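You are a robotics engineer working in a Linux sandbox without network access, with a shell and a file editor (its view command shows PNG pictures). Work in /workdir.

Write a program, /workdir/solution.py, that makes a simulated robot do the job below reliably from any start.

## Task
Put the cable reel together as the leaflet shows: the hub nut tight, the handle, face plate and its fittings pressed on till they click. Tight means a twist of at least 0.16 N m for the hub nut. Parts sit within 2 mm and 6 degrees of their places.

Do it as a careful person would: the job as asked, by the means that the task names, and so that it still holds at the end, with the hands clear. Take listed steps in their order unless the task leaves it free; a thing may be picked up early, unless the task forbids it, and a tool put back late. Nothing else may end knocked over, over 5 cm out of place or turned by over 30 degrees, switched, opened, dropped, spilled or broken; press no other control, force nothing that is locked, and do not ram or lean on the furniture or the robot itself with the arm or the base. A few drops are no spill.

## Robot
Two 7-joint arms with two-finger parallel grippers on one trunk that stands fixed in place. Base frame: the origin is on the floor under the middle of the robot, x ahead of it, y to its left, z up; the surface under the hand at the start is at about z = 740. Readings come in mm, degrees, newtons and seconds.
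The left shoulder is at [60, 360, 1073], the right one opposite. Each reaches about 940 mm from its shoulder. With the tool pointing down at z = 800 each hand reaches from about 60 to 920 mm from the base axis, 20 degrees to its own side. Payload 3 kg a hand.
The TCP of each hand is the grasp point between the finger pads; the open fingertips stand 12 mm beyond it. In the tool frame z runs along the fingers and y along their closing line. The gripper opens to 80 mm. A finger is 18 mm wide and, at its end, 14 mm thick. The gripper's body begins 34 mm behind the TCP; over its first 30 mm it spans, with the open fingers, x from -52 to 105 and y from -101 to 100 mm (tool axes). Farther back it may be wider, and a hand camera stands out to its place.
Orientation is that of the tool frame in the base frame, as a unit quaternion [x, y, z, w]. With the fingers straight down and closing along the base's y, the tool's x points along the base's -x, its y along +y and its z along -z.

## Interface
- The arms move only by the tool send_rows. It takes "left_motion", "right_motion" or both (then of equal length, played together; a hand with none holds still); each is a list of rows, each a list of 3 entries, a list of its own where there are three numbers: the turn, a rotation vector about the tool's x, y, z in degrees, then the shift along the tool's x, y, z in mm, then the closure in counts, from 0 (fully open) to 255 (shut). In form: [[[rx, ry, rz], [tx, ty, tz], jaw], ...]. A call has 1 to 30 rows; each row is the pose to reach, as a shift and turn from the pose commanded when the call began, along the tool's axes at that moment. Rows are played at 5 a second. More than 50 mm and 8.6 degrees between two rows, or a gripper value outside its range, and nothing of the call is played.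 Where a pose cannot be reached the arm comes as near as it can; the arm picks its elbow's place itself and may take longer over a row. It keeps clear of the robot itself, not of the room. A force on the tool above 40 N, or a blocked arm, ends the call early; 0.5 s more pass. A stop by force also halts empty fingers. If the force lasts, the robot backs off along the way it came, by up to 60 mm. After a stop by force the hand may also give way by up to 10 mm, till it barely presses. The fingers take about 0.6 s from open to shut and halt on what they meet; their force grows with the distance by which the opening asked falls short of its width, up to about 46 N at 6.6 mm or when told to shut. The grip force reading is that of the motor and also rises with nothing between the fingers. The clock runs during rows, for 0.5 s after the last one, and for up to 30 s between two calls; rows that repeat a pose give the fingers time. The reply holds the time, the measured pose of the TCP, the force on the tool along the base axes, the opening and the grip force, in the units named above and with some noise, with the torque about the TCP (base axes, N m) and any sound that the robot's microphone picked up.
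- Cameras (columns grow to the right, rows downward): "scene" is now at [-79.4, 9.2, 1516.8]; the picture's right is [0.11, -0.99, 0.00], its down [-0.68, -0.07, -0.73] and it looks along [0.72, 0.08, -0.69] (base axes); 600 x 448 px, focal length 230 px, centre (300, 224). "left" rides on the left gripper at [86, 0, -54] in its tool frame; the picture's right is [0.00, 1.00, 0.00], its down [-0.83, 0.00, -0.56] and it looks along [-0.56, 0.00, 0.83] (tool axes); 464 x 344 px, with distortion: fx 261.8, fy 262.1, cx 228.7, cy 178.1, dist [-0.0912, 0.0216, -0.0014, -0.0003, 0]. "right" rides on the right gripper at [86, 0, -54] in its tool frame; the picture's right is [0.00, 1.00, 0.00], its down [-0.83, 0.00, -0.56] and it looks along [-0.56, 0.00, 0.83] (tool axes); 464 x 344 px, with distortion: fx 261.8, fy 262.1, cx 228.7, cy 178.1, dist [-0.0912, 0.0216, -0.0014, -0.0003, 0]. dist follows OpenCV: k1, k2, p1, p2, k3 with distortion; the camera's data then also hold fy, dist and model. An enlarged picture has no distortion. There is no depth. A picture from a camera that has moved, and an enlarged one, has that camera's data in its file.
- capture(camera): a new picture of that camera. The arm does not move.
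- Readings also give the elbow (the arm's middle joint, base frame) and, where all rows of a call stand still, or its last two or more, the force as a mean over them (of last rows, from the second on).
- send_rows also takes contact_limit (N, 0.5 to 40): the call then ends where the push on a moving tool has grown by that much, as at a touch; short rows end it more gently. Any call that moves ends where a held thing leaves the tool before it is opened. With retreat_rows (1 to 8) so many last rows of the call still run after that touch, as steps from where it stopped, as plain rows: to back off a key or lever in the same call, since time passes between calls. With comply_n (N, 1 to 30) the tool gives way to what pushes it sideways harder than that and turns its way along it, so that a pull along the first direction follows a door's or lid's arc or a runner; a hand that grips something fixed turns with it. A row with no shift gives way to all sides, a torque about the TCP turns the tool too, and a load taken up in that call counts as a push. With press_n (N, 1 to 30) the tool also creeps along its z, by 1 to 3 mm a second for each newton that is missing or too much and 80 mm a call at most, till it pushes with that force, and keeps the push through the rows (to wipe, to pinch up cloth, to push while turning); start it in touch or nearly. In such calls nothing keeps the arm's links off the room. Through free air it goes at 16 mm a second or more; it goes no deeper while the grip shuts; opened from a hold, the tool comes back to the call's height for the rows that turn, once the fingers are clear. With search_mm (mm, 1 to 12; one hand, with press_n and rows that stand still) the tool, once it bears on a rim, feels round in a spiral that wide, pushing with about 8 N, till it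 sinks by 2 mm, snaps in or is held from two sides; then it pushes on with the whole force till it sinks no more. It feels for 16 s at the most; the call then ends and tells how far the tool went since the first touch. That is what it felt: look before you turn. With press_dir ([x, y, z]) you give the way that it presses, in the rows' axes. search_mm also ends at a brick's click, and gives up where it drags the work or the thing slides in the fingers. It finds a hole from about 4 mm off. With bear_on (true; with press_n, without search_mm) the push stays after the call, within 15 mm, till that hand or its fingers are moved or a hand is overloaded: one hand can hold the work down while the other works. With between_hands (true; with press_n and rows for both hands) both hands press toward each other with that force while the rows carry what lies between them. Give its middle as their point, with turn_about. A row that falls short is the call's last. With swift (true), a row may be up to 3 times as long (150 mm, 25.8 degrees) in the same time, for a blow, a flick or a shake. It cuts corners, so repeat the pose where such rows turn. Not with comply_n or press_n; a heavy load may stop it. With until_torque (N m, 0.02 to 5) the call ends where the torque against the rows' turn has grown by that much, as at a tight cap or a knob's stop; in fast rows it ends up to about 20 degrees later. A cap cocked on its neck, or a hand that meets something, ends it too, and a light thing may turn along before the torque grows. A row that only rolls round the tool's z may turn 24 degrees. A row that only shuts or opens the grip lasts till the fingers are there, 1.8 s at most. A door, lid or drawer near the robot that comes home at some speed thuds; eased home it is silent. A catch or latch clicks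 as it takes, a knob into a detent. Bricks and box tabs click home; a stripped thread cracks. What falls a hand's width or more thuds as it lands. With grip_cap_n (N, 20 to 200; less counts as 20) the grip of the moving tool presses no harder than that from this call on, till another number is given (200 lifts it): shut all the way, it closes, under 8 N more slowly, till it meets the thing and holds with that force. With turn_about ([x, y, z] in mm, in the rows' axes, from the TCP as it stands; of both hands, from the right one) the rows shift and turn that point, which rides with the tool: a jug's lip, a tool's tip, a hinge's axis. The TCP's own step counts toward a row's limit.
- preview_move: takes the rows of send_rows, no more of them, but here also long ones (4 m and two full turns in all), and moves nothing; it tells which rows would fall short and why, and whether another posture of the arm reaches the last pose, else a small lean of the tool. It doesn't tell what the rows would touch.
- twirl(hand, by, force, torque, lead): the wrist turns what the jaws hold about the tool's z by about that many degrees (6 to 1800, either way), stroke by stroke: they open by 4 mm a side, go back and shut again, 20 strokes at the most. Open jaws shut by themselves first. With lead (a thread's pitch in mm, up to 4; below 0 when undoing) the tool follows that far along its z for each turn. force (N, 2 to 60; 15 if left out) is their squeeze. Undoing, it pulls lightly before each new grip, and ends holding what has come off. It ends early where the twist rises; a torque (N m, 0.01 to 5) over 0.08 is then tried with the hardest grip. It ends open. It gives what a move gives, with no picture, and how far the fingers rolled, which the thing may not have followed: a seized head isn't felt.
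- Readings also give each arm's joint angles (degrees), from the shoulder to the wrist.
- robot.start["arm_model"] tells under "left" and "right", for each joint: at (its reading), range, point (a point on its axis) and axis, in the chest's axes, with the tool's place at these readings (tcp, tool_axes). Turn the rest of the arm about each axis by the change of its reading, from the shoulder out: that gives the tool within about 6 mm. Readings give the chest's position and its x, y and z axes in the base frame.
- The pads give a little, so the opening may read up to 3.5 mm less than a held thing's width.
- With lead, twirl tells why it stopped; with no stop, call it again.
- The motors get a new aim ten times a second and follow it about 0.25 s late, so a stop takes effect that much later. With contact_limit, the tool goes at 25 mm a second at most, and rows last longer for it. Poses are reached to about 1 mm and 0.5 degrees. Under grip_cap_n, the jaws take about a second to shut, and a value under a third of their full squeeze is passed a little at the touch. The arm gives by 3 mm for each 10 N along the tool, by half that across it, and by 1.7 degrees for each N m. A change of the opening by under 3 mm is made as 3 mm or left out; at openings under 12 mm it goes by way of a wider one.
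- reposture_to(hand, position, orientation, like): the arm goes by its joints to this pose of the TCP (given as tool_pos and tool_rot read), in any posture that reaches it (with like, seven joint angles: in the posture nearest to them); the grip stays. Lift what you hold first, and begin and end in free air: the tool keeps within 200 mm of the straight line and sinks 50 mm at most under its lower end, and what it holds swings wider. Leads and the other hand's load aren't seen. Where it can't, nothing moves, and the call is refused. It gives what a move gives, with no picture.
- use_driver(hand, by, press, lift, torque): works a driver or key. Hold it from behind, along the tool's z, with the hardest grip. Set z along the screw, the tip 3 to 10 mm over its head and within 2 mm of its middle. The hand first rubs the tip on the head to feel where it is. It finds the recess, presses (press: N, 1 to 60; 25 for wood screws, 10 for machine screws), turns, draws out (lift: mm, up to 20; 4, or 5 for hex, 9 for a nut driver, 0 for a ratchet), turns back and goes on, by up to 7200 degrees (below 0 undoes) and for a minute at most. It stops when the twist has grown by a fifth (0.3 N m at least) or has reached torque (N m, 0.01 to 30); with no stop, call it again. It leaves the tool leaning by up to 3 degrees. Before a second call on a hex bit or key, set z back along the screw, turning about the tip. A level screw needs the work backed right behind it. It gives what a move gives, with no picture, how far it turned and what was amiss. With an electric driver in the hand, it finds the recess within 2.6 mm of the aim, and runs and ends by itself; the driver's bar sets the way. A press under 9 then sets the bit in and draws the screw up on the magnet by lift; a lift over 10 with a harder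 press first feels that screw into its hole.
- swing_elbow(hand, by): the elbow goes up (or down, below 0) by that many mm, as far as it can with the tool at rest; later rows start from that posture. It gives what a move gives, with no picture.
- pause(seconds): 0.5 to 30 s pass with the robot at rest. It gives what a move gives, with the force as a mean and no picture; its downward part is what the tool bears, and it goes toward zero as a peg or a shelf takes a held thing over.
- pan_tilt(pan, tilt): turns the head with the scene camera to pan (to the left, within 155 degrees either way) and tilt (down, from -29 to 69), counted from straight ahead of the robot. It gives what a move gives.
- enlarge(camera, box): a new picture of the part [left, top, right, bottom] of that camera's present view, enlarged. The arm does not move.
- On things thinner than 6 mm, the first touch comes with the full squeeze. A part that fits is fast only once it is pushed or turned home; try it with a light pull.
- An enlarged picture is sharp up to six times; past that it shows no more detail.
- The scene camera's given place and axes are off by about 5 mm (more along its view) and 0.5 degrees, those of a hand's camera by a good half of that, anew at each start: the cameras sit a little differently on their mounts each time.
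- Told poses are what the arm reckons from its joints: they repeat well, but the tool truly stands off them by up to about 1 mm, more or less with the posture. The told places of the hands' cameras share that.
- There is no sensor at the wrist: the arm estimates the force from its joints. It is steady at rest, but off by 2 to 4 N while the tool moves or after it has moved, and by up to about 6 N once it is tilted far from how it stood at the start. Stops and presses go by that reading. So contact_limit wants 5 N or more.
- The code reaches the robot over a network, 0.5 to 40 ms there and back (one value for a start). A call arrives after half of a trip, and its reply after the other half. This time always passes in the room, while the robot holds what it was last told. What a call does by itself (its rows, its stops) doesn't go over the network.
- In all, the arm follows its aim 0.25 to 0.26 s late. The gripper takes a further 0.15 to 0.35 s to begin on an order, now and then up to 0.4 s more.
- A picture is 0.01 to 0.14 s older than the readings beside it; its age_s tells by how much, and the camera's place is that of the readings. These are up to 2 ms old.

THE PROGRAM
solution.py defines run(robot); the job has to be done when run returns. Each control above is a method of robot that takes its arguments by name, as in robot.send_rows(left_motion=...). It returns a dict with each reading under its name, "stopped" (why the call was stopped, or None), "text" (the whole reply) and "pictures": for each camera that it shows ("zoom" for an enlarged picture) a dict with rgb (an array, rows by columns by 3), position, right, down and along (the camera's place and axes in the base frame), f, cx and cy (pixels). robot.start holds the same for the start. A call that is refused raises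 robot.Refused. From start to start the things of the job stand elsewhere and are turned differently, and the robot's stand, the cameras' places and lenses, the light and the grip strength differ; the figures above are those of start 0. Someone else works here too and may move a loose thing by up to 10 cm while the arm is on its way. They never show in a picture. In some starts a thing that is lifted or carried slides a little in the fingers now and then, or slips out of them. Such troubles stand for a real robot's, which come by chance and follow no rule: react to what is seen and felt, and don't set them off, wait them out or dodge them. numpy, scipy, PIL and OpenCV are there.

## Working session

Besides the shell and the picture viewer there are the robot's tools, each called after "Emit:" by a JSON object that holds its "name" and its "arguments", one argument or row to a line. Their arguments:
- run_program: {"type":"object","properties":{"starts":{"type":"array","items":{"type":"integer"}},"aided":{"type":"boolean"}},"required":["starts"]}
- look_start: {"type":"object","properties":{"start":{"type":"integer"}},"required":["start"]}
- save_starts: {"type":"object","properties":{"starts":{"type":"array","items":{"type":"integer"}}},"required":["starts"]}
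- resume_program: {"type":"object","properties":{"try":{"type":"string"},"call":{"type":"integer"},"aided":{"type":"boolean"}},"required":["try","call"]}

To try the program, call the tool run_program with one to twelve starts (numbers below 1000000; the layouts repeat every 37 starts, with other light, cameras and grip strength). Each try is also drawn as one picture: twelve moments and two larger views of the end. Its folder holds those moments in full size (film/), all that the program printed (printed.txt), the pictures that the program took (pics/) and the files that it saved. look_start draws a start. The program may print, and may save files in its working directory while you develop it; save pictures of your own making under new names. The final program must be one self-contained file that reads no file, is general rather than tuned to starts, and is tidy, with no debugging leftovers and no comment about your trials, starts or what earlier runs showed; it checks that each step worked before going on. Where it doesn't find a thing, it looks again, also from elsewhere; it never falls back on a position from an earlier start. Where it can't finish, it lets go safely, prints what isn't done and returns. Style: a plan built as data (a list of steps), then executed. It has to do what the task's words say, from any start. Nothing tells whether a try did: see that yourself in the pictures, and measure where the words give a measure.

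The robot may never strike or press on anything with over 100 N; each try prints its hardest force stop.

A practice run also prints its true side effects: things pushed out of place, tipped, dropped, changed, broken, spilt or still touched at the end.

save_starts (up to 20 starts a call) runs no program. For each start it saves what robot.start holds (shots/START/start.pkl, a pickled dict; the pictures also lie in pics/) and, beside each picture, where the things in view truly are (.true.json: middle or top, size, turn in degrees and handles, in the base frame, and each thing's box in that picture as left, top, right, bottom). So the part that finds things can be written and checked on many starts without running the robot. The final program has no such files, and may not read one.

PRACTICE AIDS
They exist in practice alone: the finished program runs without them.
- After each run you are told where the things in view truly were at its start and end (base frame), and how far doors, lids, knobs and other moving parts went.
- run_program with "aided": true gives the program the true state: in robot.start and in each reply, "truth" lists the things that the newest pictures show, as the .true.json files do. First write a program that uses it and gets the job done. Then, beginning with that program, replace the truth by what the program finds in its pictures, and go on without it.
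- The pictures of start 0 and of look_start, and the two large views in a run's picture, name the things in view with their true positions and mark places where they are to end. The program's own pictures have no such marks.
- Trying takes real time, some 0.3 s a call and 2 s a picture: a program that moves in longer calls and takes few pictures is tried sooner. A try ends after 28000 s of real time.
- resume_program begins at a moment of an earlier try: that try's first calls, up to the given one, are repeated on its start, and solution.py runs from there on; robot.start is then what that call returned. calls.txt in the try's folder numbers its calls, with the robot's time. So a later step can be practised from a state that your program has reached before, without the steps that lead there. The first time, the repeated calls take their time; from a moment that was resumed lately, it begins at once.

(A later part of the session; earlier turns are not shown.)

```bash
cd /workdir && cat src/k_eyes.py src/h_search.py
```

```text
# ---------------------------------------------------------------- looking

FOUND, SEEN = 0.45, 0.3     # least scores of a part that was searched for, and of one that was expected there
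TILES = [(left, top, left + 232, top + 172) for left in (0, 116, 232) for top in (0, 110)]
STATIONS = [(-135, 225, 320), (-90, 110, 290), (-170, 330, 350)]    # of the left hand's surveys, from the board's middle


class Eyes:
    """Finds the board and the parts, and keeps the bench's record of them true."""

    def __init__(self, link, bench, mover):
        self.link, self.bench, self.mover, self.refuted = link, bench, mover, []

    def view(self, hand, points, pad, *without):
        """A close view of some points by the hand's camera."""
        hand.rest()
        camera = hand.pose @ hand.mount
        local = place(inverse(camera), points)
        picture = self.link.enlarge(hand.side, np.vstack([local + (pad, pad, 0), local - (pad, pad, 0)]))
        return View(picture, camera, [(fingers(round(hand.gap)), hand.pose)] + self.bench.blockers(*without), hand.tint)

    def panorama(self, hand, station):
        x, y, z = station
        self.mover.use(hand)
        hand.set_jaw(80)
        self.mover.travel(hand, self.bench.board @ tool_pose((x, y, z)))
        hand.rest()
        pictures = [self.link.zoom(hand.side, tile) for tile in TILES]
        view = stitched(pictures, hand.pose @ hand.mount, [(fingers(80), hand.pose)])
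        view.tint = hand.tint = tint_of(view, self.bench.board)
        return view

    def calibrate(self, hand):
        """Find how the camera sits on its hand, from its view of the finger pads over the mat."""
        best = Fit(np.eye(4))
        for x, y, yaw in ((-110, 150, -90), (-60, 230, -40), (-110, 60, -130)):
            self.mover.travel(hand, self.bench.board @ tool_pose((x, hand.sign * y, 150), hand.sign * yaw), gap=42)
            hand.rest()
            pads, views = finger_pads(hand.gap), []
            for side in SIDES:
                local = place(inverse(CAMERA_MOUNT), pads.creases[side * pads.creases[:, 1] > 0, :3])
                views.append(View(self.link.enlarge(hand.side, np.vstack([local + (9, 9, 0), local - (9, 9, 0)])), CAMERA_MOUNT))
            for offset in lattice((-4, 0, 4), (-4, 0, 4), (-6, 0, 6)) @ CAMERA_MOUNT[:3, :3].T:
                result = fit(pads, shift(*offset), views, (2.5, 2.5, 5, 0.3, 0.3, 0.3), 2.5, np.eye(4), CAMERA_MOUNT)
                if result.score > best.score:
                    best = fit(pads, result.pose, views, (2.5, 2.5, 5, 0.3, 0.3, 0.3), 0.8, np.eye(4), CAMERA_MOUNT)
                    best.score = max(best.score, result.score)
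            if best.score > 0.5:
                break
        hand.mount = inverse(best.pose) @ CAMERA_MOUNT

    def find_board(self):
        """Find the board from the head, then closely from both hands; returns the hands' views."""
        for hand in self.mover.hands:
            self.mover.park(hand)
        for pan, tilt, box in ((5, 46, (130, 97, 470, 351)), (15, 42, (70, 52, 530, 396)), (-10, 50, (70, 52, 530, 396))):
            self.link.call("pan_tilt", pan=pan, tilt=tilt)
            picture = self.link.zoom("scene", box)
            camera = shift(*picture["position"])
            camera[:3, :3] = np.transpose([picture[axis] for axis in ("right", "down", "along")])
            rough, views = board_in(View(picture, trued(camera))), []
            if rough.score > 0.1:
                self.bench.board = rough.pose
                for hand in self.mover.hands:
                    self.calibrate(hand)
                    views.append(self.panorama(hand, np.multiply(STATIONS[0], (1, hand.sign, 1))))
                close = board_near(rough.pose, views)
                if close.score > 0.25:
                    self.bench.board = close.pose
                    return views
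        raise Setback("the work board isn't to be seen")

    def take_stock(self, views, kinds, least=FOUND, ceiling=BOARD_TOP + 3):
        """Search the views for one more part of each of the kinds; returns those that show."""
        bench, scans, found = self.bench, [Scan(view) for view in views], []
        for kind in kinds:
            for scan in scans:
                scan.allow_for(bench.blockers(), keep_surfaces=ceiling > BOARD_TOP + 3)
            spots = spots_on(bench, kind)
            for middle, radius in ([(part.middle, kind.solid.radius) for part in bench.parts if part.kind is kind]
                                   + [(middle, 12) for other, middle in self.refuted if other is kind]):
                spots = spots[np.linalg.norm((spots - middle)[:, :2], axis=1) > radius]
            result = search(kind, scans, bench, bench.relief(), spots, ceiling=ceiling)
            if result.score > least:
                is_plain = slack_of(kind, result.pose, bench) is FLAT and result.score > 0.55 and kind is not WINDING_PEG
                found.append(Part(kind, result.pose, is_sure=is_plain and ceiling < BOARD_TOP + 4))
                bench.parts.append(found[-1])
        return found

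    def survey(self):
        """Find the board and all parts, from further places as long as some don't show."""
        self.bench.parts.clear()
        self.take_stock(self.find_board(), self.bench.missing())
        for hand, station in self.stations()[2:]:
            if self.bench.missing():
                self.take_stock([self.panorama(hand, station)], self.bench.missing())

    def stations(self):
        return [(hand, np.multiply(station, (1, hand.sign, 1))) for station in STATIONS for hand in self.mover.hands]

    def find(self, kind):
        """Look for a part whose place isn't known: around where it was, from other places, then on top of things."""
        stations, views = self.stations(), []
        if kind in self.bench.last_seen:
            x, y, _ = place(inverse(self.bench.board), self.bench.last_seen[kind])
            station = np.array([np.clip(x - 150, -170, -60), np.clip(y, -380, 380), 290])
            tool = (self.bench.board @ tool_pose(station))[None]
            stations.insert(0, (min(self.mover.hands, key=lambda hand: hand.strain(tool)[0] + (hand is not self.mover.active)), station))
        for hand, station in stations:
            views.append(self.panorama(hand, station))
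            for part in self.take_stock(views[-1:], [kind]):
                if part.is_sure or self.inspect(part):
                    return part
        for ceiling in 3 * (BOARD_TOP + 95, BOARD_TOP + 3):
            for part in self.take_stock(views, [kind], SEEN, ceiling):
                if self.inspect(part):
                    return part
        self.refuted.clear()
        raise Setback(f"the {kind.name} isn't to be seen")

    def refute(self, part):
        """Strike off a part that isn't where it seemed to be."""
        self.refuted.append((part.kind, part.middle))
        self.bench.lose(part)

    def find_reel(self, shell):
        """Find the reel anew, by the topmost of its large parts."""
        bench, members = self.bench, self.bench.joined_to(shell)
        top = [part for kind in (FACE_PLATE, WINDING_DRUM, REEL_SHELL) for part in members if part.kind is kind][0]
        stand = Relief(bench.board, [])
        stand.heights += top.pose[2, 3] - shell.pose[2, 3]
        for hand, station in self.stations():
            view = self.panorama(hand, station)
            scan = Scan(view)
            result = search(top.kind, [scan], bench, stand, spots_on(bench, top.kind), ceiling=top.pose[2, 3] + 3)
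            if result.score > FOUND - 0.05:
                shell.seen_at(result.pose @ inverse(top.pose) @ shell.pose)
                if top.kind is WINDING_DRUM:
                    scan.allow_for(bench.blockers(shell), keep_surfaces=True)
                    shell.seen_at(best_fit(REEL_SHELL, shell.pose, [view], FLAT, 3, scan).pose)
                return

    def inspect(self, part):
        """See how a loose part lies, from two sides; returns whether it is there."""
        bench, kind, views = self.bench, part.kind, []
        distance = 135 + kind.solid.radius
        price, hand, *tools = self.mover.planner.viewpoints(part.middle, distance, 60, self.mover.active, [part])
        if not np.isfinite(price):
            raise Setback(f"the {kind.name} lies out of reach")
        for tool in sorted(tools, key=lambda pose: norm(turn_between(hand.pose, pose))):
            self.mover.travel(hand, tool, gap=60)
            views.append(self.view(hand, [part.middle], kind.solid.radius + 14, part))
        if bench.overhang(part.middle).max() > -kind.solid.radius - 10:
            edges = [view.shrunk(0.5) for view in views]
            for view in edges:
                view.blockers.append((kind.solid, part.pose))
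            bench.board = fit(BOARD, bench.board, edges, (1, 1, 0.01, 0.01, 0.01, 0.02), 2.5).pose
        spots = part.middle + lattice(np.arange(-12, 13, 2), np.arange(-12, 13, 2), [0])
        scans = [Scan(view, distance) for view in views]
        results = [search(kind, scans, bench, bench.relief(part), spots, views, ceiling=BOARD_TOP + 95, slack=LOOSE),
                   best_fit(kind, part.pose, views, LOOSE, 4, scans[0])]
        result = max((fit(kind.solid, result.pose, views, LOOSE, 0.8) for result in results), key=lambda result: result.score)
        if result.score < (0.5 if kind is WINDING_PEG else 0.38):
            self.refute(part)
            return False
        part.placing, part.is_sure = bench.settled(kind, result.pose, 4), True
        return True

    def refit(self, part, view, slack, reach, axes=np.eye(4)):
        """A fit of a part near its known pose, with a wider search if that is poor."""
        def best_of(anchors, known=None):
            fits = [(fit(part.kind.solid, anchor, [view], slack, reach, axes=axes), anchor) for anchor in anchors]
            return max(fits + ([known] if known else []), key=lambda pair: pair[0].evidence + 12 * (pair is known))

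        best = best_of([part.pose])
        if best[0].score < 0.5 and part.holder is None:
            best = best_of([shift(*(1.7 * reach * compass(angle))) @ part.pose for angle in range(0, 360, 45)], best)
        if part.kind.twists:
            best = best_of([moved_to(part.pose, best[0].pose[:3, 3]) @ rot_z(angle) for angle in part.kind.twists], best)
        return fit(part.kind.solid, best[0].pose, [view], slack, 0.7, best[1], axes)

    def look(self, hand, part, slack, reach=2.5):
        """Correct a part's pose by a close view; returns whether it is there."""
        points = place(part.pose, part.kind.solid.creases[:, :3])
        result = self.refit(part, self.view(hand, points, 3 + reach, part), slack, reach)
        if result.score > SEEN and result.points > 30:
            part.seen_at(result.pose)
        return result.score > SEEN and result.points > 30

    def look_in_hand(self, hand, part):
        """Find how the part sits in the fingers; returns whether that could be seen."""
        view = self.view(hand, place(part.pose, part.kind.solid.creases[:, :3]), 7, part)
        result = self.refit(part, view, (1, 1, 1, 1.5, 1.5, 1.5), 1.5, hand.pose)
        if result.score < 0.45:
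            known = part.placing
            for x, z, turn in lattice((-4, 0, 4), (-3, 0, 3, 7), (-10, 0, 10)):
                part.placing = shift(x, 0, z + PAD_CENTRE) @ rot_y(turn) @ shift(z=-PAD_CENTRE) @ known
                other = fit(part.kind.solid, part.pose, [view], (3, 1, 3, 2, 6, 2), 2.5, axes=hand.pose)
                result = other if other.score > result.score + 0.08 else result
            part.placing = known
        if result.score > SEEN:
            part.seen_at(result.pose)
        return result.score > SEEN


# ---------------------------------------------------------------- searching pictures for parts

DIRECTIONS = 8      # of edges, told apart in a search
# Slack of a part on a level, of one that may lean, and of one that is seen from two sides.
FLAT, FREE, LOOSE = (3, 3, 0.3, 0.1, 0.1, 6), (3, 3, 1.5, 8, 8, 8), (4, 4, 4, 12, 12, 12)


@functools.cache
def template(solid, direction):
    """Edge points, with their tangents, that show from a direction; in no order."""
    eye = solid.middle + 350 * unit(direction)
    edges = np.random.default_rng(0).permutation(solid.outline(eye))[:max(int(9 * solid.radius), 200)]
    return edges[~solid.hides(edges[:, :3], eye)]


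def stitched(pictures, pose, blockers):
    """One view out of enlarged pictures that were taken from the same place."""
    f = max(picture["f"] for picture in pictures)
    corners = np.array([(corner * np.array(p["rgb"].shape[1::-1]) - (p["cx"], p["cy"])) * f / p["f"]
                        for p in pictures for corner in (0, 1)])
    centre, size = -corners.min(0), np.ptp(corners, axis=0).astype(int)
    total = 0
    for picture in pictures:
        scale, (height, width) = f / picture["f"], picture["rgb"].shape[:2]
        warp = np.c_[scale * np.eye(2), centre - 0.5 - scale * (np.array([picture["cx"], picture["cy"]]) - 0.5)]
        weight = np.outer(*(np.minimum(np.bartlett(length) + 0.002, 0.4) for length in (height, width)))[..., None]
        tile = (np.dstack([picture["rgb"], np.ones((height, width))]) * weight).astype(np.float32)
        total = total + cv2.warpAffine(tile, warp, size, flags=cv2.INTER_CUBIC)
    rgb = np.clip(total[..., :3] / np.maximum(total[..., 3:], 1e-9), 0, 255)
    return View({"rgb": rgb, "f": f, "cx": centre[0], "cy": centre[1]}, pose, blockers)


def board_in(view):
    """Where, in a view from afar, a grey mat of the board's size is bordered on all sides by wood."""
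    step, band = 4.0, 22.0
    xs, ys = np.arange(100, 1300, step), np.arange(-900, 1000, step)
    pixels = view.project(lattice(xs, ys, [BOARD_TOP]))[0].reshape(len(xs), len(ys), 2)
    red, green, blue = np.moveaxis(np.log(view.sample(pixels) + 8), 2, 0)
    greyness = np.clip(blue - red - np.maximum(2 * green - red - blue, 0), -0.9, 0.3)
    spans = [np.arange(-half - 120, half + 121, step) for half in BOARD_HALF]
    grid, found = lattice(*spans, [0]).reshape(len(spans[0]), -1, 3), []
    for yaw in np.arange(-15, 15.1, 1.5):
        local, sides = place(rot_z(-yaw), grid), []
        for axis, sign in itertools.product((0, 1), SIDES):
            beyond = sign * local[..., axis] - BOARD_HALF[axis] + MAT_INSET
            strip = (abs(beyond) < band) & (abs(local[..., 1 - axis]) < BOARD_HALF[1 - axis] - band)
            inner, outer = strip & (beyond < 0), strip & (beyond >= 0)
            sides.append(cv2.filter2D(greyness, -1, inner / inner.sum() - outer / outer.sum()))
        scores = np.mean(np.sqrt(np.maximum(sides, 0)), 0) ** 2
        row, column = np.unravel_index(scores.argmax(), scores.shape)
        found.append(Fit(shift(xs[row], ys[column], BOARD_TOP) @ rot_z(yaw), float(scores.max())))
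    return max(found, key=lambda result: result.score)


def tint_of(view, board):
    """The colour cast of a view, from the board's grey mat."""
    points = place(board, lattice(*(np.arange(20 - half, half - 20, 10) for half in BOARD_HALF), [0]))
    colours = view.sample(view.project(points[view.sees(points)])[0][None])[0] + 1
    return np.median(colours / colours.mean(1, keepdims=True), 0) if len(colours) > 100 else np.ones(3, np.float32)


def board_near(pose, views):
    """The board's pose, from the edges of its mat and its rim."""
    rough = fit(BOARD, pose, views, (15, 15, 0.01, 0.01, 0.01, 2), 16).pose
    seeds = [rough @ shift(x, y) for x in (-5, 0, 5) for y in (-5, 0, 5)]
    return max((fit(BOARD, seed, views, (5, 5, 0.01, 0.01, 0.01, 0.5), 3) for seed in seeds), key=lambda result: result.score)


class Scan:
    """A view with maps of its edges by direction, to try many poses of a part on at little cost."""

    def __init__(self, source, distance=None):
        self.source = source
        self.view = view = source if distance is None else source.shrunk(min(1.6 * distance / source.f, 1))
        self.covered = np.zeros(view.rgb.shape[:2], bool)
        dx, dy = (cv2.Sobel(view.smooth, -1, *order, ksize=5, scale=1 / 64) for order in ((1, 0), (0, 1)))
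        normals = [compass(180 * k / DIRECTIONS)[:2].astype(np.float32) for k in range(DIRECTIONS)]
        slopes, light, maps = [contrast(x * dx + y * dy) for x, y in normals], view.smooth.mean(2), []
        for k, (normal, slope) in enumerate(zip(normals, slopes)):
            profile = [cv2.warpAffine(slope, np.c_[np.eye(2), step * normal], view.size, borderMode=cv2.BORDER_REPLICATE)
                       for step in (-3, -1, 0, 1, 3)]
            sharp = (view.sharpness(*profile, light) * (slope > 2.2 * slopes[k - DIRECTIONS // 2])).astype(np.float32)
            maps.append(np.max([weight * cv2.dilate(sharp, cv2.getStructuringElement(cv2.MORPH_ELLIPSE, (size, size)))
                                for size, weight in ((3, 1.0), (5, 0.8), (7, 0.45))], 0))
        self.maps, self.own_blockers = np.array(maps), source.blockers
        if distance is None:
            for solid, pose in view.blockers:
                self.cover(solid, pose)

    def allow_for(self, things, keep_surfaces):
        """Let known things stand in the way; unless something may lie on them, leave out all that shows of them."""
        self.source.blockers = self.own_blockers + things
        for solid, pose in () if keep_surfaces else things:
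            self.cover(solid, pose)

    def cover(self, solid, pose):
        """Leave out what shows of a known thing."""
        mask = np.zeros(self.covered.shape, np.uint8)
        pixels, depth = self.view.project(place(pose, solid.skin))
        mask.reshape(-1)[self.index(pixels)] = 1
        size = 2 * int(solid.step * self.view.f / max(depth.min(), 40) + 1.5) + 1
        self.covered |= cv2.dilate(mask, cv2.getStructuringElement(cv2.MORPH_ELLIPSE, (size, size))) > 0
        self.maps[:, self.covered] = 0.25

    def index(self, pixels):
        whole = np.clip((pixels + 0.5).astype(int), 0, self.view.size - 1)
        return whole[..., 1] * self.view.size[0] + whole[..., 0]

    def indices(self, middles, offsets):
        """Pixel indices of the offsets from each of the middles."""
        turn, (width, height) = self.view.pose[:3, :3], self.view.size
        a, b = ((middles - self.view.eye) @ turn).astype(np.float32), (offsets @ turn).astype(np.float32)
        scale = np.float32(self.view.f) / (a[:, 2, None] + b[:, 2])
        columns, rows = (((a[:, k, None] + b[:, k]) * scale + np.float32(self.view.centre[k] + 0.5)).astype(np.int32) for k in (0, 1))
        return np.clip(rows, 0, height - 1) * width + np.clip(columns, 0, width - 1)

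    def scores(self, solid, turn, middles, count, paint=None):
        """How well the picture's edges, and its colours if given, agree with the solid at each of the middles."""
        middle, turn = middles.mean(0), turn[:3, :3]
        edges = template(solid, tuple(np.round(4 * unit(self.view.eye - middle) @ turn)))
        offsets, tangents = (edges[:count, :3] - solid.middle) @ turn.T, edges[:count, 3:] @ turn.T
        along_x, along_y = (self.view.project(middle + offsets + tangents)[0] - self.view.project(middle + offsets)[0]).T
        layers = np.round(np.arctan2(along_x, -along_y) * DIRECTIONS / np.pi).astype(int) % DIRECTIONS
        scores = np.ones(len(middles))
        if paint is not None:
            scores = np.clip(2.2 * paint.take(self.indices(middles, (solid.core - solid.middle) @ turn.T)).mean(1) - 0.9, 0, 1)
        live = scores > 0.3
        scores[live] *= self.maps.take(self.indices(middles[live], offsets) + layers * self.covered.size).mean(1)
        return scores * live

    def likely(self, kind, spots, paint):
        """Which spots have the part's colour and some edge within its reach."""
        pixels, depth = self.view.project(spots)
        wanted = ((pixels > 8) & (pixels < self.view.size - 8)).all(1) & (depth > 40)
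        for mask in (paint, self.maps.max(0) > 0.6):
            distance = cv2.distanceTransform((~mask).astype(np.uint8), cv2.DIST_L2, 3)
            wanted &= distance.take(self.index(pixels)) < (0.6 * kind.solid.radius + 5) * self.view.f / depth
        return spots[wanted]

    def candidates(self, kind, bench, relief, spots, ceiling):
        """Likely poses of a part that rests over one of the spots, each as score, pose and this scan."""
        paint, solid, found = self.view.painted(kind.paint) & ~self.covered, kind.solid, []
        spots = self.likely(kind, np.c_[spots[:, :2], np.minimum(relief.height(spots), ceiling) + solid.middle[2]], paint)
        patches = np.unique(spots[:, :2] // 90, axis=0, return_inverse=True)[1]
        for patch in (spots[patches == number] for number in np.unique(patches)):
            for turn, middles, odds in resting_places(kind, bench, relief, patch, ceiling):
                scores = odds * self.scores(solid, turn, middles, 56, paint)
                found += [(scores[k], shift(*middles[k]) @ turn @ shift(*-solid.middle), self)
                          for k in peaks(scores, middles, solid.radius, 3)]
        return found


def peaks(scores, places, distance, most):
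    """Indices of the best scores at places that lie apart."""
    scores, chosen = scores.copy(), []
    while len(chosen) < most and len(scores) and scores.max() > 0.2:
        chosen.append(int(scores.argmax()))
        scores[np.linalg.norm(places - places[chosen[-1]], axis=1) < distance] = 0
    return chosen


def resting_places(kind, bench, relief, spots, ceiling):
    """Each way in which a part can rest over some spots, flat or leaning on the board's edge: turn, middles, odds."""
    solid = kind.solid
    hull, step = solid.creases[::len(solid.creases) // 60 + 1, :3] - solid.middle, np.degrees(3.6 / solid.radius)
    turns = [(rot_z(yaw) @ stance, 1.0 if number == 0 or kind.count > 2 else 0.9)
             for number, (stance, period) in enumerate(kind.stances) if period is not None
             for yaw in np.linspace(0, period, int(period / step) + 1, endpoint=False)]
    is_even = min(relief.room(spots).min(), -bench.overhang(spots).max()) > solid.radius

    def dropped(turn, places):
        offsets = hull @ turn[:3, :3].T
        return (relief.height(places[:, None] + offsets * (0.9, 0.9, 1)) - offsets[:, 2]).max(1), -offsets[:, 2].min()

    for turn, odds in turns:
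        height, rise = dropped(turn, spots[:1] if is_even else spots)
        height = height + np.zeros(len(spots))
        below = height - rise < ceiling
        if below.any():
            yield turn, np.c_[spots[:, :2], height][below], odds
    lean = np.degrees(np.arcsin(min((BOARD_TOP - TABLE) / solid.radius, 0.7)))
    for axis in range(2) if lean > 15 else ():
        edge = spots[abs(bench.overhang(spots)[:, axis] - 2) < 0.5 * solid.radius]
        if len(edge):
            outward = bench.board[:3, axis] * np.sign((edge[0] - bench.board[:3, 3]) @ bench.board[:3, axis])
            for (turn, odds), angle in itertools.product(turns, (0.8 * lean, 1.3 * lean)):
                turn = spin(angle * np.cross(UP, outward)) @ turn
                height, rise = dropped(turn, edge)
                touches = abs(height - rise - TABLE - 2.1) < 2
                if touches.any():
                    yield turn, np.c_[edge[:, :2], height - 1][touches], odds


def slack_of(kind, pose, bench):
    near_edge = bench.overhang(place(pose, kind.solid.middle)).max() > -0.3 * kind.solid.radius
    return FREE if near_edge or kind.stance_of(pose)[1] > 3 else FLAT


def best_fit(kind, pose, views, slack, reach, scan=None):
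    """The best fit among a pose and those that look like it; a scan helps to pick from many."""
    first = fit(kind.solid, pose, views, slack, reach)
    others = [first.pose @ change for change in kind.lookalikes]
    if scan is not None and len(others) > 5:
        others.sort(key=lambda other: -scan.scores(kind.solid, other, place(other, [kind.solid.middle]), 900)[0])
    fits = [first] + [fit(kind.solid, other, views, slack, 0.6 * reach) for other in others[:5]]
    return max(fits, key=lambda result: result.score)


def search(kind, scans, bench, relief, spots, views=None, ceiling=BOARD_TOP + 3, slack=None):
    """The best fit of a part that rests under the ceiling over one of the spots; in the views, or else in one scan."""
    guesses = [guess for scan in scans for guess in scan.candidates(kind, bench, relief, spots, ceiling)]
    if not guesses:
        return Fit(np.eye(4))
    scores, poses = (np.array([guess[k] for guess in guesses]) for k in (0, 1))
    radius, middles, found = kind.solid.radius, poses[:, :3, :3] @ kind.solid.middle + poses[:, :3, 3], []
    traits = np.c_[middles, radius * poses[:, :3, 2], radius * poses[:, :3, 0] * (not kind.is_round)]
    for peak in peaks(scores, middles, 1.1 * radius, 3):
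        nearby = (np.linalg.norm(middles - middles[peak], axis=1) < 0.6 * radius) & (scores > 0.7 * scores.max())
        for k in peaks(scores * nearby, traits, 0.3 * radius, 4):
            score, pose, scan = guesses[k]
            result = best_fit(kind, pose, views or [scan.source], slack or slack_of(kind, pose, bench), 3, scan)
            found.append(Fit(result.pose, 0.75 * result.score + 0.25 * score, result.points))
    return max(found, key=lambda result: result.score)


def spots_on(bench, kind, margin=(35, 75)):
    step = 2.5 if kind.solid.radius < 40 else 3.5
    return place(bench.board, lattice(*(np.arange(-half, half, step) for half in BOARD_HALF + margin), [0]))
```

```bash
cd /workdir && grep -n -A45 "STEP tighten" runs/023_start1/printed.txt | cut -c1-260 | head -70
```

```text
101:[306 t463] STEP tighten the hub nut cpu 80
102-[309 t466]   see reel shell  0.57/657 [-0.3  0.7 -0.2] [0.  0.  0.4] v049
103-[311 t493]     twirl l {'by': 360}   [643.6  86.9 805.1] F [-0.2  0.2  0.7] Mz -0.1 gap 48.4
104-[316 t524]     twirl l {'by': 360}   [643.6  86.5 803.9] F [ 0.2 -0.6 -1.3] Mz 0.02 gap 48.4
105-[321 t556]     twirl l {'by': 360}   [642.7  87.2 803.1] F [ 0.6 -1.4  0. ] Mz 0.01 gap 48.4
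106-[325 t587]     twirl l {'by': 360}   [642.8  87.3 801.9] F [-0.3  0.1  1.7] Mz -0.11 gap 48.4
107-[328 t616]     twirl l {'by': 360}   [642.4  88.1 801.7] F [ 0.4 -1.2  0.1] Mz 0.06 gap 48.4
108-[332 t654]     twirl l {'by': 360} the twist at the wrist rose to the torque asked for  [642.3  87.1 800.8] F [1.3 0.  0.3] Mz 0.06 gap 48.0
109-[334 t671]     twirl l {'by': 360} the twist at the wrist rose to the torque asked for  [643.3  87.4 800.5] F [-1.7  1.   0.8] Mz -0.01 gap 47.2
110-[336 t685]     twirl l {'by': 360} the twist at the wrist rose to the torque asked for  [643.6  87.6 800.4] F [ 0.6 -1.1  0.3] Mz -0.05 gap 48.0
111-[338 t699]     twirl l {'by': 360} the twist at the wrist rose to the torque asked for  [643.6  87.7 800.4] F [-0.5  0.3  0.3] Mz -0.01 gap 47.2
112-[342 t715]     twirl l {'by': 360} the twist at the wrist rose to the torque asked for  [643.9  87.8 800.3] F [-0.4  1.  -2.1] Mz -0.09 gap 48.0
113-[346 t730]     twirl l {'by': 360} the twist at the wrist rose to the torque asked for  [643.9  87.4 800.4] F [ 0.4 -0.6  3. ] Mz 0.06 gap 47.2
114-[350 t746]     twirl l {'by': 360} the twist at the wrist rose to the torque asked for  [643.4  86.9 800.5] F [-0.5  0.   0.9] Mz 0.19 gap 48.0
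115-[354 t762]     twirl l {'by': 360} the twist at the wrist rose to the torque asked for  [643.7  86.7 800.7] F [-1.4  0.4  1.1] Mz 0.04 gap 48.0
116-[358 t778]     twirl l {'by': 360} the twist at the wrist rose to the torque asked for  [643.   87.1 801.3] F [ 1.5 -1.3  0.3] Mz 0.16 gap 47.2
117-tighten the hub nut: the hub nut doesn't run down
118-[363 t788]   see reel shell  0.66/779 [-0.2 -0.  -0.3] [-0.  -0.  -2.1] v050
119-[366 t792]   see reel shell  0.58/667 [ 0.1 -0.   0.5] [-0. -0.  0.] v051
120-[370 t810]     twirl l {'by': 360} the twist at the wrist rose to the torque asked for  [643.   87.3 801.7] F [0.3 1.3 1.2] Mz 0.05 gap 47.2
121-[372 t824]     twirl l {'by': 360} the twist at the wrist rose to the torque asked for  [643.   87.3 801.8] F [ 2.2 -0.4  0.9] Mz -0.07 gap 47.2
122-[376 t840]     twirl l {'by': 360} the twist at the wrist rose to the torque asked for  [643.3  87.1 802.8] F [ 0.2  2.  -0.3] Mz 0.14 gap 47.2
123-[378 t855]     twirl l {'by': 360} the twist at the wrist rose to the torque asked for  [643.1  86.4 802.6] F [ 0.5  0.9 -0.6] Mz 0.05 gap 48.0
124-[382 t871]     twirl l {'by': 360} the twist at the wrist rose to the torque asked for  [643.1  87.9 802.7] F [ 0.2 -0.3  0.2] Mz -0.12 gap 48.0
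125-[386 t888]     twirl l {'by': 360} the twist at the wrist rose to the torque asked for  [643.2  87.3 802.9] F [ 0.6 -0.1  1.5] Mz 0.22 gap 48.0
126-[389 t903]     twirl l {'by': 360} the twist at the wrist rose to the torque asked for  [642.9  87.1 802.7] F [0.9 0.2 0.9] Mz 0.05 gap 48.0
127-[391 t917]     twirl l {'by': 360} the twist at the wrist rose to the torque asked for  [643.2  87.4 802.7] F [-0.6 -0.9 -0.8] Mz 0.03 gap 47.2
128-[395 t933]     twirl l {'by': 360} the twist at the wrist rose to the torque asked for  [643.6  87.8 802.9] F [ 0.9  1.2 -0.5] Mz 0.12 gap 48.0
129-[398 t948]     twirl l {'by': 360} the twist at the wrist rose to the torque asked for  [643.7  87.5 803.1] F [ 2.2 -1.   0.2] Mz 0.1 gap 47.2
130-[402 t965]     twirl l {'by': 360} the twist at the wrist rose to the torque asked for  [643.1  87.1 803.5] F [ 0.9  0.1 -1.6] Mz -0.04 gap 48.0
131-[404 t979]     twirl l {'by': 360} the twist at the wrist rose to the torque asked for  [643.   87.5 803.5] F [-0.3 -0.4 -0.3] Mz 0.07 gap 48.0
132-[406 t994]     twirl l {'by': 360} the twist at the wrist rose to the torque asked for  [643.2  87.8 803.7] F [-0.9  1.7 -1.7] Mz 0.08 gap 48.0
133-[410 t1010]     twirl l {'by': 360} the twist at the wrist rose to the torque asked for  [643.4  87.6 804. ] F [ 1.2 -1.4 -0.3] Mz 0.09 gap 48.0
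134-tighten the hub nut: the hub nut doesn't run down
135-[415 t1020]   see reel shell  0.67/765 [ 0.7 -0.1 -0.6] [-0.   0.  -1.2] v052
136-[418 t1025]   see reel shell  0.59/673 [0.3 0.4 0.5] [ 0.  -0.1  0.2] v053
137-[422 t1043]     twirl l {'by': 360} the twist at the wrist rose to the torque asked for  [643.9  88.3 803.7] F [-0.5 -0.1  0.9] Mz 0.14 gap 47.2
138-[426 t1059]     twirl l {'by': 360} the twist at the wrist rose to the torque asked for  [643.   87.9 803.7] F [ 0.9 -2.3 -0.6] Mz 0.08 gap 48.0
139-[430 t1075]     twirl l {'by': 360} the twist at the wrist rose to the torque asked for  [643.1  87.4 803.9] F [-0.7  0.7 -2.3] Mz 0.1 gap 48.0
140-[432 t1090]     twirl l {'by': 360} the twist at the wrist rose to the torque asked for  [643.7  87.4 803.7] F [ 0.9 -1.4 -1.2] Mz 0.05 gap 47.2
141-[434 t1104]     twirl l {'by': 360} the twist at the wrist rose to the torque asked for  [643.8  87.6 803.7] F [ 0.2 -1.6  2.2] Mz 0.11 gap 48.0
142-[436 t1118]     twirl l {'by': 360} the twist at the wrist rose to the torque asked for  [643.8  87.7 803.7] F [ 0.6 -1.  -1.3] Mz 0.16 gap 48.0
143-[438 t1132]     twirl l {'by': 360} the twist at the wrist rose to the torque asked for  [644.   88.1 803.7] F [ 2.3 -0.4 -1. ] Mz 0.11 gap 48.0
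144-[442 t1148]     twirl l {'by': 360} the twist at the wrist rose to the torque asked for  [643.6  87.7 804. ] F [ 0.4 -0.3 -0.5] Mz -0.05 gap 48.0
145-[444 t1162]     twirl l {'by': 360} the twist at the wrist rose to the torque asked for  [643.9  88.1 803.9] F [ 0.   0.3 -1.3] Mz -0.06 gap 47.2
146-[446 t1176]     twirl l {'by': 360} the twist at the wrist rose to the torque asked for  [643.9  87.9 803.8] F [-0.8 -1.2 -1.5] Mz 0.1 gap 48.0
```

```bash
cd /workdir && grep -n -A25 "STEP tighten" runs/023_start4/printed.txt | cut -c1-260 | head -40; echo; grep -n -A25 "STEP tighten" runs/023_start5/printed.txt | cut -c1-260 | head -40
```

```text
83:[223 t344] STEP tighten the hub nut cpu 58
84-[226 t347]   see reel shell  0.62/659 [ 0.2  0.1 -0.2] [ 0.  0. -0.] v034
85-[229 t383]     twirl l {'by': 360}   [746.6 212.7 804.2] F [ 0.6 -1.4 -0.1] Mz 0.11 gap 47.3
86-[231 t415]     twirl l {'by': 360}   [745.8 213.2 803.8] F [ 0.6 -0.5 -0.4] Mz -0.13 gap 47.0
87-[235 t449]     twirl l {'by': 360}   [746.7 213.5 802.9] F [ 1.2 -1.2 -1. ] Mz 0.01 gap 47.0
88-[239 t483]     twirl l {'by': 360}   [745.5 213.9 802.8] F [ 0.2 -1.  -2.8] Mz 0.01 gap 47.0
89-[243 t519]     twirl l {'by': 360}   [745.2 213.  801.7] F [ 0.3 -2.1 -0.3] Mz 0.01 gap 47.0
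90-[246 t551]     twirl l {'by': 360} the twist at the wrist rose to the torque asked for  [744.8 212.2 800.8] F [ 1.  -1.6 -1.5] Mz -0.01 gap 46.9
91-[248 t568]     twirl l {'by': 360} the twist at the wrist rose to the torque asked for  [745.9 212.2 801. ] F [-0.9 -0.9 -1.6] Mz 0.05 gap 48.2
92-[252 t583]     twirl l {'by': 360} the twist at the wrist rose to the torque asked for  [746.6 211.5 801.1] F [ 0.  -1.5 -1.4] Mz 0.05 gap 47.9
93-[254 t598]     twirl l {'by': 360} the twist at the wrist rose to the torque asked for  [746.1 212.5 801. ] F [-0.9 -1.2 -1.6] Mz -0.02 gap 48.1
94-[256 t613]     twirl l {'by': 360} the twist at the wrist rose to the torque asked for  [746.3 212.3 801.3] F [ 0.  -0.4 -0.1] Mz 0.0 gap 49.0
95-[258 t627]     twirl l {'by': 360} the twist at the wrist rose to the torque asked for  [746.4 212.3 801.3] F [ 1.2 -0.5 -0.3] Mz -0.06 gap 48.7
96-[262 t643]     twirl l {'by': 360} the twist at the wrist rose to the torque asked for  [746.6 212.2 801.8] F [ 1.1 -1.7 -0.5] Mz -0.09 gap 48.0
97-[264 t658]     twirl l {'by': 360} the twist at the wrist rose to the torque asked for  [746.2 212.4 801.9] F [ 0.  -0.6 -0.5] Mz -0.01 gap 48.1
98-[266 t673]     twirl l {'by': 360} the twist at the wrist rose to the torque asked for  [746.5 212.4 802.1] F [-0.4 -1.4 -0.4] Mz -0.07 gap 48.1
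99-tighten the hub nut: the hub nut doesn't run down
100-[271 t683]   see reel shell  0.70/774 [ 0.5  0.9 -0.4] [ 0.   0.  -1.4] v035
101-[274 t688]   see reel shell  0.64/681 [-0.3 -0.2  0.5] [0.  0.  0.2] v036
102-[278 t706]     twirl l {'by': 360} the twist at the wrist rose to the torque asked for  [746.3 213.3 802.1] F [-0.8 -0.8 -0.1] Mz -0.03 gap 48.7
103-[280 t720]     twirl l {'by': 360} the twist at the wrist rose to the torque asked for  [746.1 212.9 802.1] F [ 0.4 -0.8 -2. ] Mz 0.01 gap 47.0
104-[282 t734]     twirl l {'by': 360} the twist at the wrist rose to the torque asked for  [746.1 212.7 802.2] F [ 0.3 -0.8 -1.7] Mz -0.01 gap 47.0
105-[284 t748]     twirl l {'by': 360} the twist at the wrist rose to the torque asked for  [746.  212.6 802. ] F [ 1.4 -1.5 -1. ] Mz -0.03 gap 47.0
106-[288 t764]     twirl l {'by': 360} the twist at the wrist rose to the torque asked for  [746.7 212.5 801.9] F [ 0.3 -1.5 -1. ] Mz -0.01 gap 47.0
107-[292 t780]     twirl l {'by': 360} the twist at the wrist rose to the torque asked for  [745.9 212.7 802. ] F [-0.4 -0.4 -1.8] Mz -0.15 gap 47.0
108-[296 t796]     twirl l {'by': 360} the twist at the wrist rose to the torque asked for  [746.  212.5 801.9] F [-0.1 -1.9 -0.6] Mz -0.01 gap 47.0

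84:[227 t342] STEP tighten the hub nut cpu 62
85-[232 t353]   see reel shell  0.73/639 [-0.4  0.2 -0.3] [ 0.   0.  -0.6] v032
86-[236 t391]     twirl l {'by': 360}   [683.8 129.1 804.1] F [-0.7  0.5  0.9] Mz 0.24 gap 48.6
87-[240 t426]     twirl l {'by': 360}   [683.6 129.8 802.9] F [ 0.  -0.2 -0.1] Mz 0.04 gap 48.6
88-[244 t460]     twirl l {'by': 360}   [683.9 128.7 801.9] F [ 0.  -0.1 -0.3] Mz 0.01 gap 48.3
89-[248 t498]     twirl l {'by': 360}   [683.7 130.1 800.3] F [-0.3  0.  -0.1] Mz 0.05 gap 48.6
90-[250 t532]     twirl l {'by': 360}   [684.3 130.8 799.3] F [-0.2  0.1 -0.8] Mz 0.0 gap 48.6
91-[252 t564]     twirl l {'by': 360} the twist at the wrist rose to the torque asked for  [684.1 130.  799.5] F [-0.5  0.2  0.3] Mz -0.16 gap 47.9
92-[254 t570]   grip 29.9 [-1.  -0.9 -0.7]
93-[259 t575]     send_rows l {'press_n': 15}   [685.1 129.3 798.8] F [-7.5  2.6 16.4] Mz 0.15 gap 29.9
94-[264 t580]     send_rows l {'press_n': 15}   [685.4 129.1 798.8] F [-8.3  2.2 15.5] Mz 0.05 gap 29.9
95-[269 t585]     send_rows l {'press_n': 15}   [685.5 129.  798.8] F [-3.9  1.3 15. ] Mz 0.28 gap 29.9
96-[274 t590]     send_rows l {'press_n': 15}   [685.6 128.9 798.7] F [-4.   2.6 14.7] Mz 0.18 gap 29.9
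97-[279 t596]     send_rows l {'press_n': 15}   [685.6 128.8 798.6] F [-3.6  0.5 14.7] Mz 0.29 gap 29.9
98-[284 t601]     send_rows l {'press_n': 15}   [685.6 128.9 798.5] F [-3.2 -0.6 15.1] Mz 0.35 gap 29.9
99-[289 t606]     send_rows l {'press_n': 15}   [685.8 128.8 798.4] F [-3.6  0.7 14.8] Mz 0.52 gap 29.9
100-[299 t617]   see hub nut  0.66/384 [0.9 1.8 1.4] [ 1.6 -0.1 16.7] v033
101-[299 t617] STEP bring the shell within reach cpu 64
102-[302 t623]   see reel shell  0.74/752 [ 0.9  0.4 -0.3] [-0.1 -0.  -1.6] v034
103-[302 t623]  better [685.4 130.3] ('reel shell', 'left', np.float64(0.0), array([645.4, 190.3]), 60)
104-[305 t630]   see reel shell  0.73/691 [ 0.5  0.4 -0.1] [-0.  -0.1  0.2] v035
105-[311 t639]   grip 5.4 [-0.7  1.9  0.8]
106-[318 t651]   see reel shell  0.67/902 [ 9.7 -1.3 -0. ] [-0.1 -0.1 -5.7] v036
107-[318 t651] STEP fit the face plate cpu 69
108-[318 t651]  take face plate left price 1.1 last True width 58.5 lean 10 10 [710.2 -79.6 761.6] [655.1 188.9 797.1]
109-[321 t654]   see reel shell  0.76/813 [-0.3  0.3 -0. ] [ 0.  -0.  -0.1] v037
```

```bash
cd /workdir && grep -n -B32 -A22 -m1 "doesn't sit" runs/023_start2/printed.txt | cut -c1-240
```

```text
182-[537 t987]     send_rows l {'press_n': 10}   [573.9 240.6 842.2] F [ 2.7 -1.3  8.3] Mz 0.02 gap 12.9
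183-[539 t990]     send_rows l {'contact_limit': 6} stopped in row 3 (left hand): TOUCH  [573.1 241.  842.4] F [1.5 0.4 1. ] Mz 0.04 gap 12.9
184-[540 t1007]     send_rows l {'press_n': 10, 'search_mm': 3}   [576.4 240.8 842.1] F [-0.4  3.1  8.1] Mz -0.11 gap 12.9
185-[542 t1010]     send_rows l {'contact_limit': 6} stopped in row 3 (left hand): TOUCH  [576.2 240.3 842.2] F [ 0.3 -0.1  0.9] Mz -0.11 gap 12.9
186-[547 t1014]   see winding peg held 0.66/103 [ 0.8 -0.2 -0.5] [ 0.5  2.1 -0. ] v071
187-[549 t1015]   see face plate  0.59/553 [ 0.2 -0.4  0.6] [ 0.1 -0.4 -0.2] v072
188-[554 t1022]     send_rows l {'contact_limit': 6} stopped in row 4 (left hand): TOUCH  [572. 241. 842.] F [0.8 0.8 0.9] Mz 0.0 gap 12.9
189-[555 t1023]     send_rows l {'press_n': 10}   [572.9 240.7 842.2] F [0.3 0.3 8.6] Mz 0.01 gap 12.9
190-[557 t1026]     send_rows l {'contact_limit': 6} stopped in row 3 (left hand): TOUCH  [571.7 240.5 842.2] F [-0.3  0.4  1.9] Mz -0.02 gap 12.9
191-[558 t1043]     send_rows l {'press_n': 10, 'search_mm': 3}   [572.  238.2 841.8] F [1.6 3.3 7.8] Mz -0.06 gap 12.9
192-[560 t1046]     send_rows l {'contact_limit': 6} stopped in row 3 (left hand): TOUCH  [570.2 237.9 841.8] F [0.5 0.  1.5] Mz -0.02 gap 12.9
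193-[565 t1050]   see winding peg held 0.66/101 [ 0.  -0.   0.1] [0.  1.2 0. ] v073
194-[567 t1051]   see face plate  0.64/526 [ 0.5  0.1 -0.8] [-0.1  0.2  3.6] v074
195-[572 t1058]     send_rows l {'contact_limit': 6} stopped in row 4 (left hand): TOUCH  [576.1 236.9 842.2] F [1.  0.5 1.4] Mz 0.02 gap 12.9
196-[573 t1059]     send_rows l {'press_n': 10}   [576.4 236.7 841.9] F [-2.6  1.9 11.8] Mz 0.0 gap 12.9
197-[575 t1062]     send_rows l {'contact_limit': 6} stopped in row 3 (left hand): TOUCH  [575.8 236.7 842. ] F [0.6 0.1 1.7] Mz -0.02 gap 12.9
198-[576 t1079]     send_rows l {'press_n': 10, 'search_mm': 3}   [576.5 234.2 841.7] F [3.4 1.7 7.5] Mz 0.02 gap 12.9
199-[578 t1082]     send_rows l {'contact_limit': 6} stopped in row 3 (left hand): TOUCH  [575.5 233.5 841.9] F [ 0.3 -0.6  1.4] Mz 0.02 gap 12.9
200-[583 t1085]   see winding peg held 0.63/100 [-0.1  0.   0.1] [0.1 0.9 0. ] v075
201-[585 t1086]   see face plate  0.61/566 [-0.3 -0.4  0.3] [-0.1  0.1  6.6] v076
202-[590 t1094]     send_rows l {'contact_limit': 6} stopped in row 4 (left hand): TOUCH  [579.6 229.2 841.9] F [ 1.8 -0.1  0.5] Mz 0.08 gap 12.9
203-[591 t1095]     send_rows l {'press_n': 10}   [579.9 229.2 841.7] F [1.3 0.6 9.7] Mz 0.05 gap 12.9
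204-[593 t1098]     send_rows l {'contact_limit': 6} stopped in row 3 (left hand): TOUCH  [579.5 229.3 841.9] F [1.4 0.  0.5] Mz 0.02 gap 12.9
205-[594 t1108]     send_rows l {'press_n': 10, 'search_mm': 3} stopped in row 4 (left hand): it sank and bears again, or is held from two sides  [575.5 230.8 833. ] F [ 0.7 -0.2  3.7] Mz 0.1 gap 12.9
206-[596 t1112]     send_rows l {'press_n': 18}   [576.  230.5 832.8] F [ 1.4  0.1 15.8] Mz 0.09 gap 12.9
207-[597 t1114]     send_rows l {'press_n': 30}   [576.4 230.3 832.5] F [ 1.6 -0.5 29.1] Mz 0.1 gap 12.9
208-[598 t1115]   release winding peg [ 5.7 77.8 16. ] [0.6 0.4 5.2]
209-[603 t1121]   see winding peg  0.53/184 [-8.5  2.1  1.6] [-0.2  0.2 -0. ] v077
210-[606 t1125]   see face plate  0.77/621 [-0.3  0.5 -0.5] [0.1 0.1 2.3] v078
211-[609 t1131]   see winding peg  0.61/181 [-10.1   5.8   3. ] [ 1.6 -0.2  0. ] v079
212-[612 t1136]   see face plate  0.74/599 [ 0.4 -0.2  0. ] [0.  0.1 0. ] v080
213-[615 t1141]   see winding peg  0.60/167 [-10.7   4.4   2.3] [0.2 0.2 0. ] v081
214:fit the winding peg: the winding peg doesn't sit in its place
215-[620 t1149]   see face plate  0.70/652 [-0.1  0.1  0.1] [ 0.   0.  -0.2] v082
216-[627 t1162]   search winding peg 0.67 [ 592.  -227.2  755.4] tilt 90 head -0 yaw -94 ['v083', 'v084']
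217-[627 t1162]   inspected winding peg True [ 590.7 -229.4  756.5] [ 592.  -227.2  756.5] tilt 90
218-[627 t1162]  take winding peg right price 10.7 last False width 14.0 lean 50 30 [ 592.  -227.2  756.5] [650.8  60.1 751.5]
219-[633 t1177]   see winding peg  0.86/169 [-0.5 -0.9 -0.1] [0. 0. 0.] v085
220-[636 t1182]   grip 12.5 [0.9 1.8 1.9]
221-[643 t1192]   see winding peg held 0.77/72 [-0.1  0.2 -0.1] [-0.5 -0.1  0. ] v086
222-[644 t1194]   release winding peg [650.4  62.2 762.2] [-0.1  0.2  1.3]
223-[646 t1197]  take winding peg right price 0.6 last True width 14.0 lean 10 10 [650.3  62.3 761.5] [584.1 228.2 813.9]
224-[649 t1203]   see winding peg  0.71/185 [ 0.2 -1.9 -0.3] [ 0.  -0.  -2.4] v087
225-[653 t1209]   grip 12.9 [-0.7 -0.7  2. ]
226-[658 t1216]   see winding peg held 0.55/101 [ 0.1  0.2 -0. ] [-0.   0.3  0. ] v088
227-[660 t1217]   see face plate  0.68/517 [ 0.1 -0.8  0.4] [ 0.  -0.1  0.1] v089
228-fit the winding peg: the right hand falls short of its aim
229-[668 t1231]   see winding peg held 0.84/101 [-0.  -0.1  0.1] [-1.2  0.7  0. ] v090
230-[669 t1232]   release winding peg [700.9 -87.4 762. ] [0.6 0.4 0.7]
231-[676 t1246]   see face plate  0.74/754 [-0.2  0.2 -0.1] [ 0.   0.  -0.2] v091
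232-[683 t1258]   search winding peg 0.81 [700.9 -87.3 760.8] tilt 0 head 2 yaw 5 ['v092', 'v093']
233-[683 t1258]   inspected winding peg True [700.9 -87.4 761.5] [700.9 -87.3 761.5] tilt 0
234-[683 t1258]  take winding peg right price 0.7 last True width 14.0 lean 10 10 [700.9 -87.3 761.5] [583.9 227.7 814. ]
235-[686 t1263]   see winding peg  0.88/185 [-0.5 -0.6 -0.2] [ 0.   0.  -2.1] v094
236-[692 t1270]   grip 12.9 [ 0.  -0.8  1. ]
```

```bash
cd /workdir && sed -n 165,184p runs/023_start2/printed.txt | cut -c1-200; cat mont.py; cd runs/023_start2; python ../../mont.py 4 0.8 1 v069* v070* v071* v072* v075* v076* v077* v079*
```

```text
[484 t906]     send_rows l {'press_n': 30}  ['heard: snap'] [592. 311. 827.] F [-0.1 -1.  30.6] Mz 0.18 gap 14.4
[485 t908]   release pilot lens [51.4 22.5 16.6] [ 2.5 -1.8  3.2]
[490 t914]   see pilot lens  0.82/172 [-0.1  0.4  0.2] [-0.2  0.1  0. ] v063
[490 t914] STEP fit the winding peg cpu 83
[497 t926]   search winding peg 0.64 [ 692.5 -142.7  755.4] tilt 90 head 154 yaw 57 ['v064', 'v065']
[497 t926]   inspected winding peg True [ 690.6 -145.4  756.5] [ 692.5 -142.7  756.5] tilt 90
[497 t926]  take winding peg left price 10.2 last False width 14.0 lean 20 60 [ 692.5 -142.7  756.5] [598.8   9.4 751.5]
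[500 t932]   see winding peg  0.69/184 [-0.3  0.2 -0.9] [0.  0.  0.1] v066
[505 t939]   grip 12.9 [1.6 0.8 1.6]
[512 t950]   see winding peg held 0.51/103 [-0.4 -0.3 -0.1] [ 0.1 -0.1 -0. ] v067
[513 t952]   release winding peg [600.5   9.8 763.8] [-1.6 -0.3  2.6]
[515 t955]  take winding peg left price 0.0 last True width 14.0 lean 0 0 [600.4   9.9 761.5] [574.1 240.6 814.2]
[520 t965]   see winding peg  0.63/184 [-2.2 -0.9  0.3] [ 0.  0. -0.] v068
[524 t971]   grip 12.9 [ 1.3  0.4 -0.2]
[529 t978]   see winding peg held 0.58/105 [ 0.5 -0.1 -0.5] [-0.   0.8  0. ] v069
[531 t979]   see face plate  0.63/552 [ 0.5 -0.1 -0.1] [-0.2 -0.  -0.3] v070
[536 t986]     send_rows l {'contact_limit': 6} stopped in row 3 (left hand): TOUCH  [573.6 240.8 842.5] F [ 2.3 -0.1  1.8] Mz 0.02 gap 12.9
[537 t987]     send_rows l {'press_n': 10}   [573.9 240.6 842.2] F [ 2.7 -1.3  8.3] Mz 0.02 gap 12.9
[539 t990]     send_rows l {'contact_limit': 6} stopped in row 3 (left hand): TOUCH  [573.1 241.  842.4] F [1.5 0.4 1. ] Mz 0.04 gap 12.9
[540 t1007]     send_rows l {'press_n': 10, 'search_mm': 3}   [576.4 240.8 842.1] F [-0.4  3.1  8.1] Mz -0.11 gap 12.9
import sys,numpy as np
from PIL import Image,ImageDraw
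def mont(out,cols,files,scale=1.0,gamma=1.0):
    ims=[Image.open(f).convert('RGB') for f in files]
    ims=[i.resize((int(i.width*scale),int(i.height*scale)),Image.LANCZOS) for i in ims]
    w=max(i.width for i in ims);h=max(i.height for i in ims);rows=-(-len(ims)//cols)
    M=Image.new('RGB',(w*cols,h*rows))
    for k,i in enumerate(ims):
        if gamma!=1: i=Image.fromarray((255*(np.array(i)/255.)**gamma).astype('uint8'))
        ImageDraw.Draw(i).text((3,3),files[k].split('/')[-1],fill=(255,255,0)); M.paste(i,(k%cols*w,k//cols*h))
    M.save(out)
if __name__=='__main__':
    a=sys.argv[1:]
    mont('w/m.png',int(a[0]),a[3:],float(a[1]),float(a[2]))Traceback (most recent call last):
  File "/workdir/runs/023_start2/../../mont.py", line 14, in <module>
    mont('w/m.png',int(a[0]),a[3:],float(a[1]),float(a[2]))
    ~~~~^^^^^^^^^^^^^^^^^^^^^^^^^^^^^^^^^^^^^^^^^^^^^^^^^^^
  File "/workdir/runs/023_start2/../../mont.py", line 11, in mont
    M.save(out)
    ~~~~~~^^^^^
    fp = builtins.open(filename, "w+b")
FileNotFoundError: [Errno 2] No such file or directory: 'w/m.png'
```

View /workdir/w/m.png

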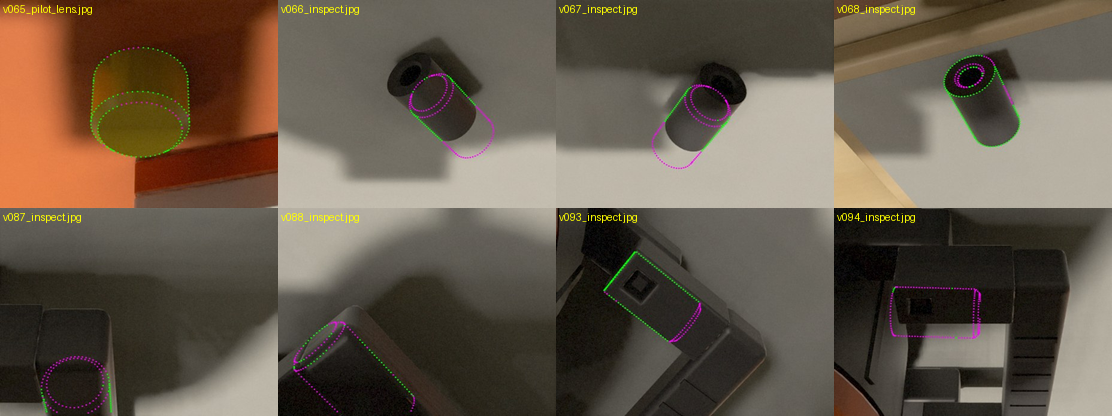

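```bash
cd /workdir && sed -i "s#mont('w/m.png'#mont('/workdir/w/m.png'#" mont.py && cd runs/023_start2; python ../../mont.py 4 0.7 1 v064* v065* v066* v068* v069* v070* v077* v079*
```

```text
(no output)
```

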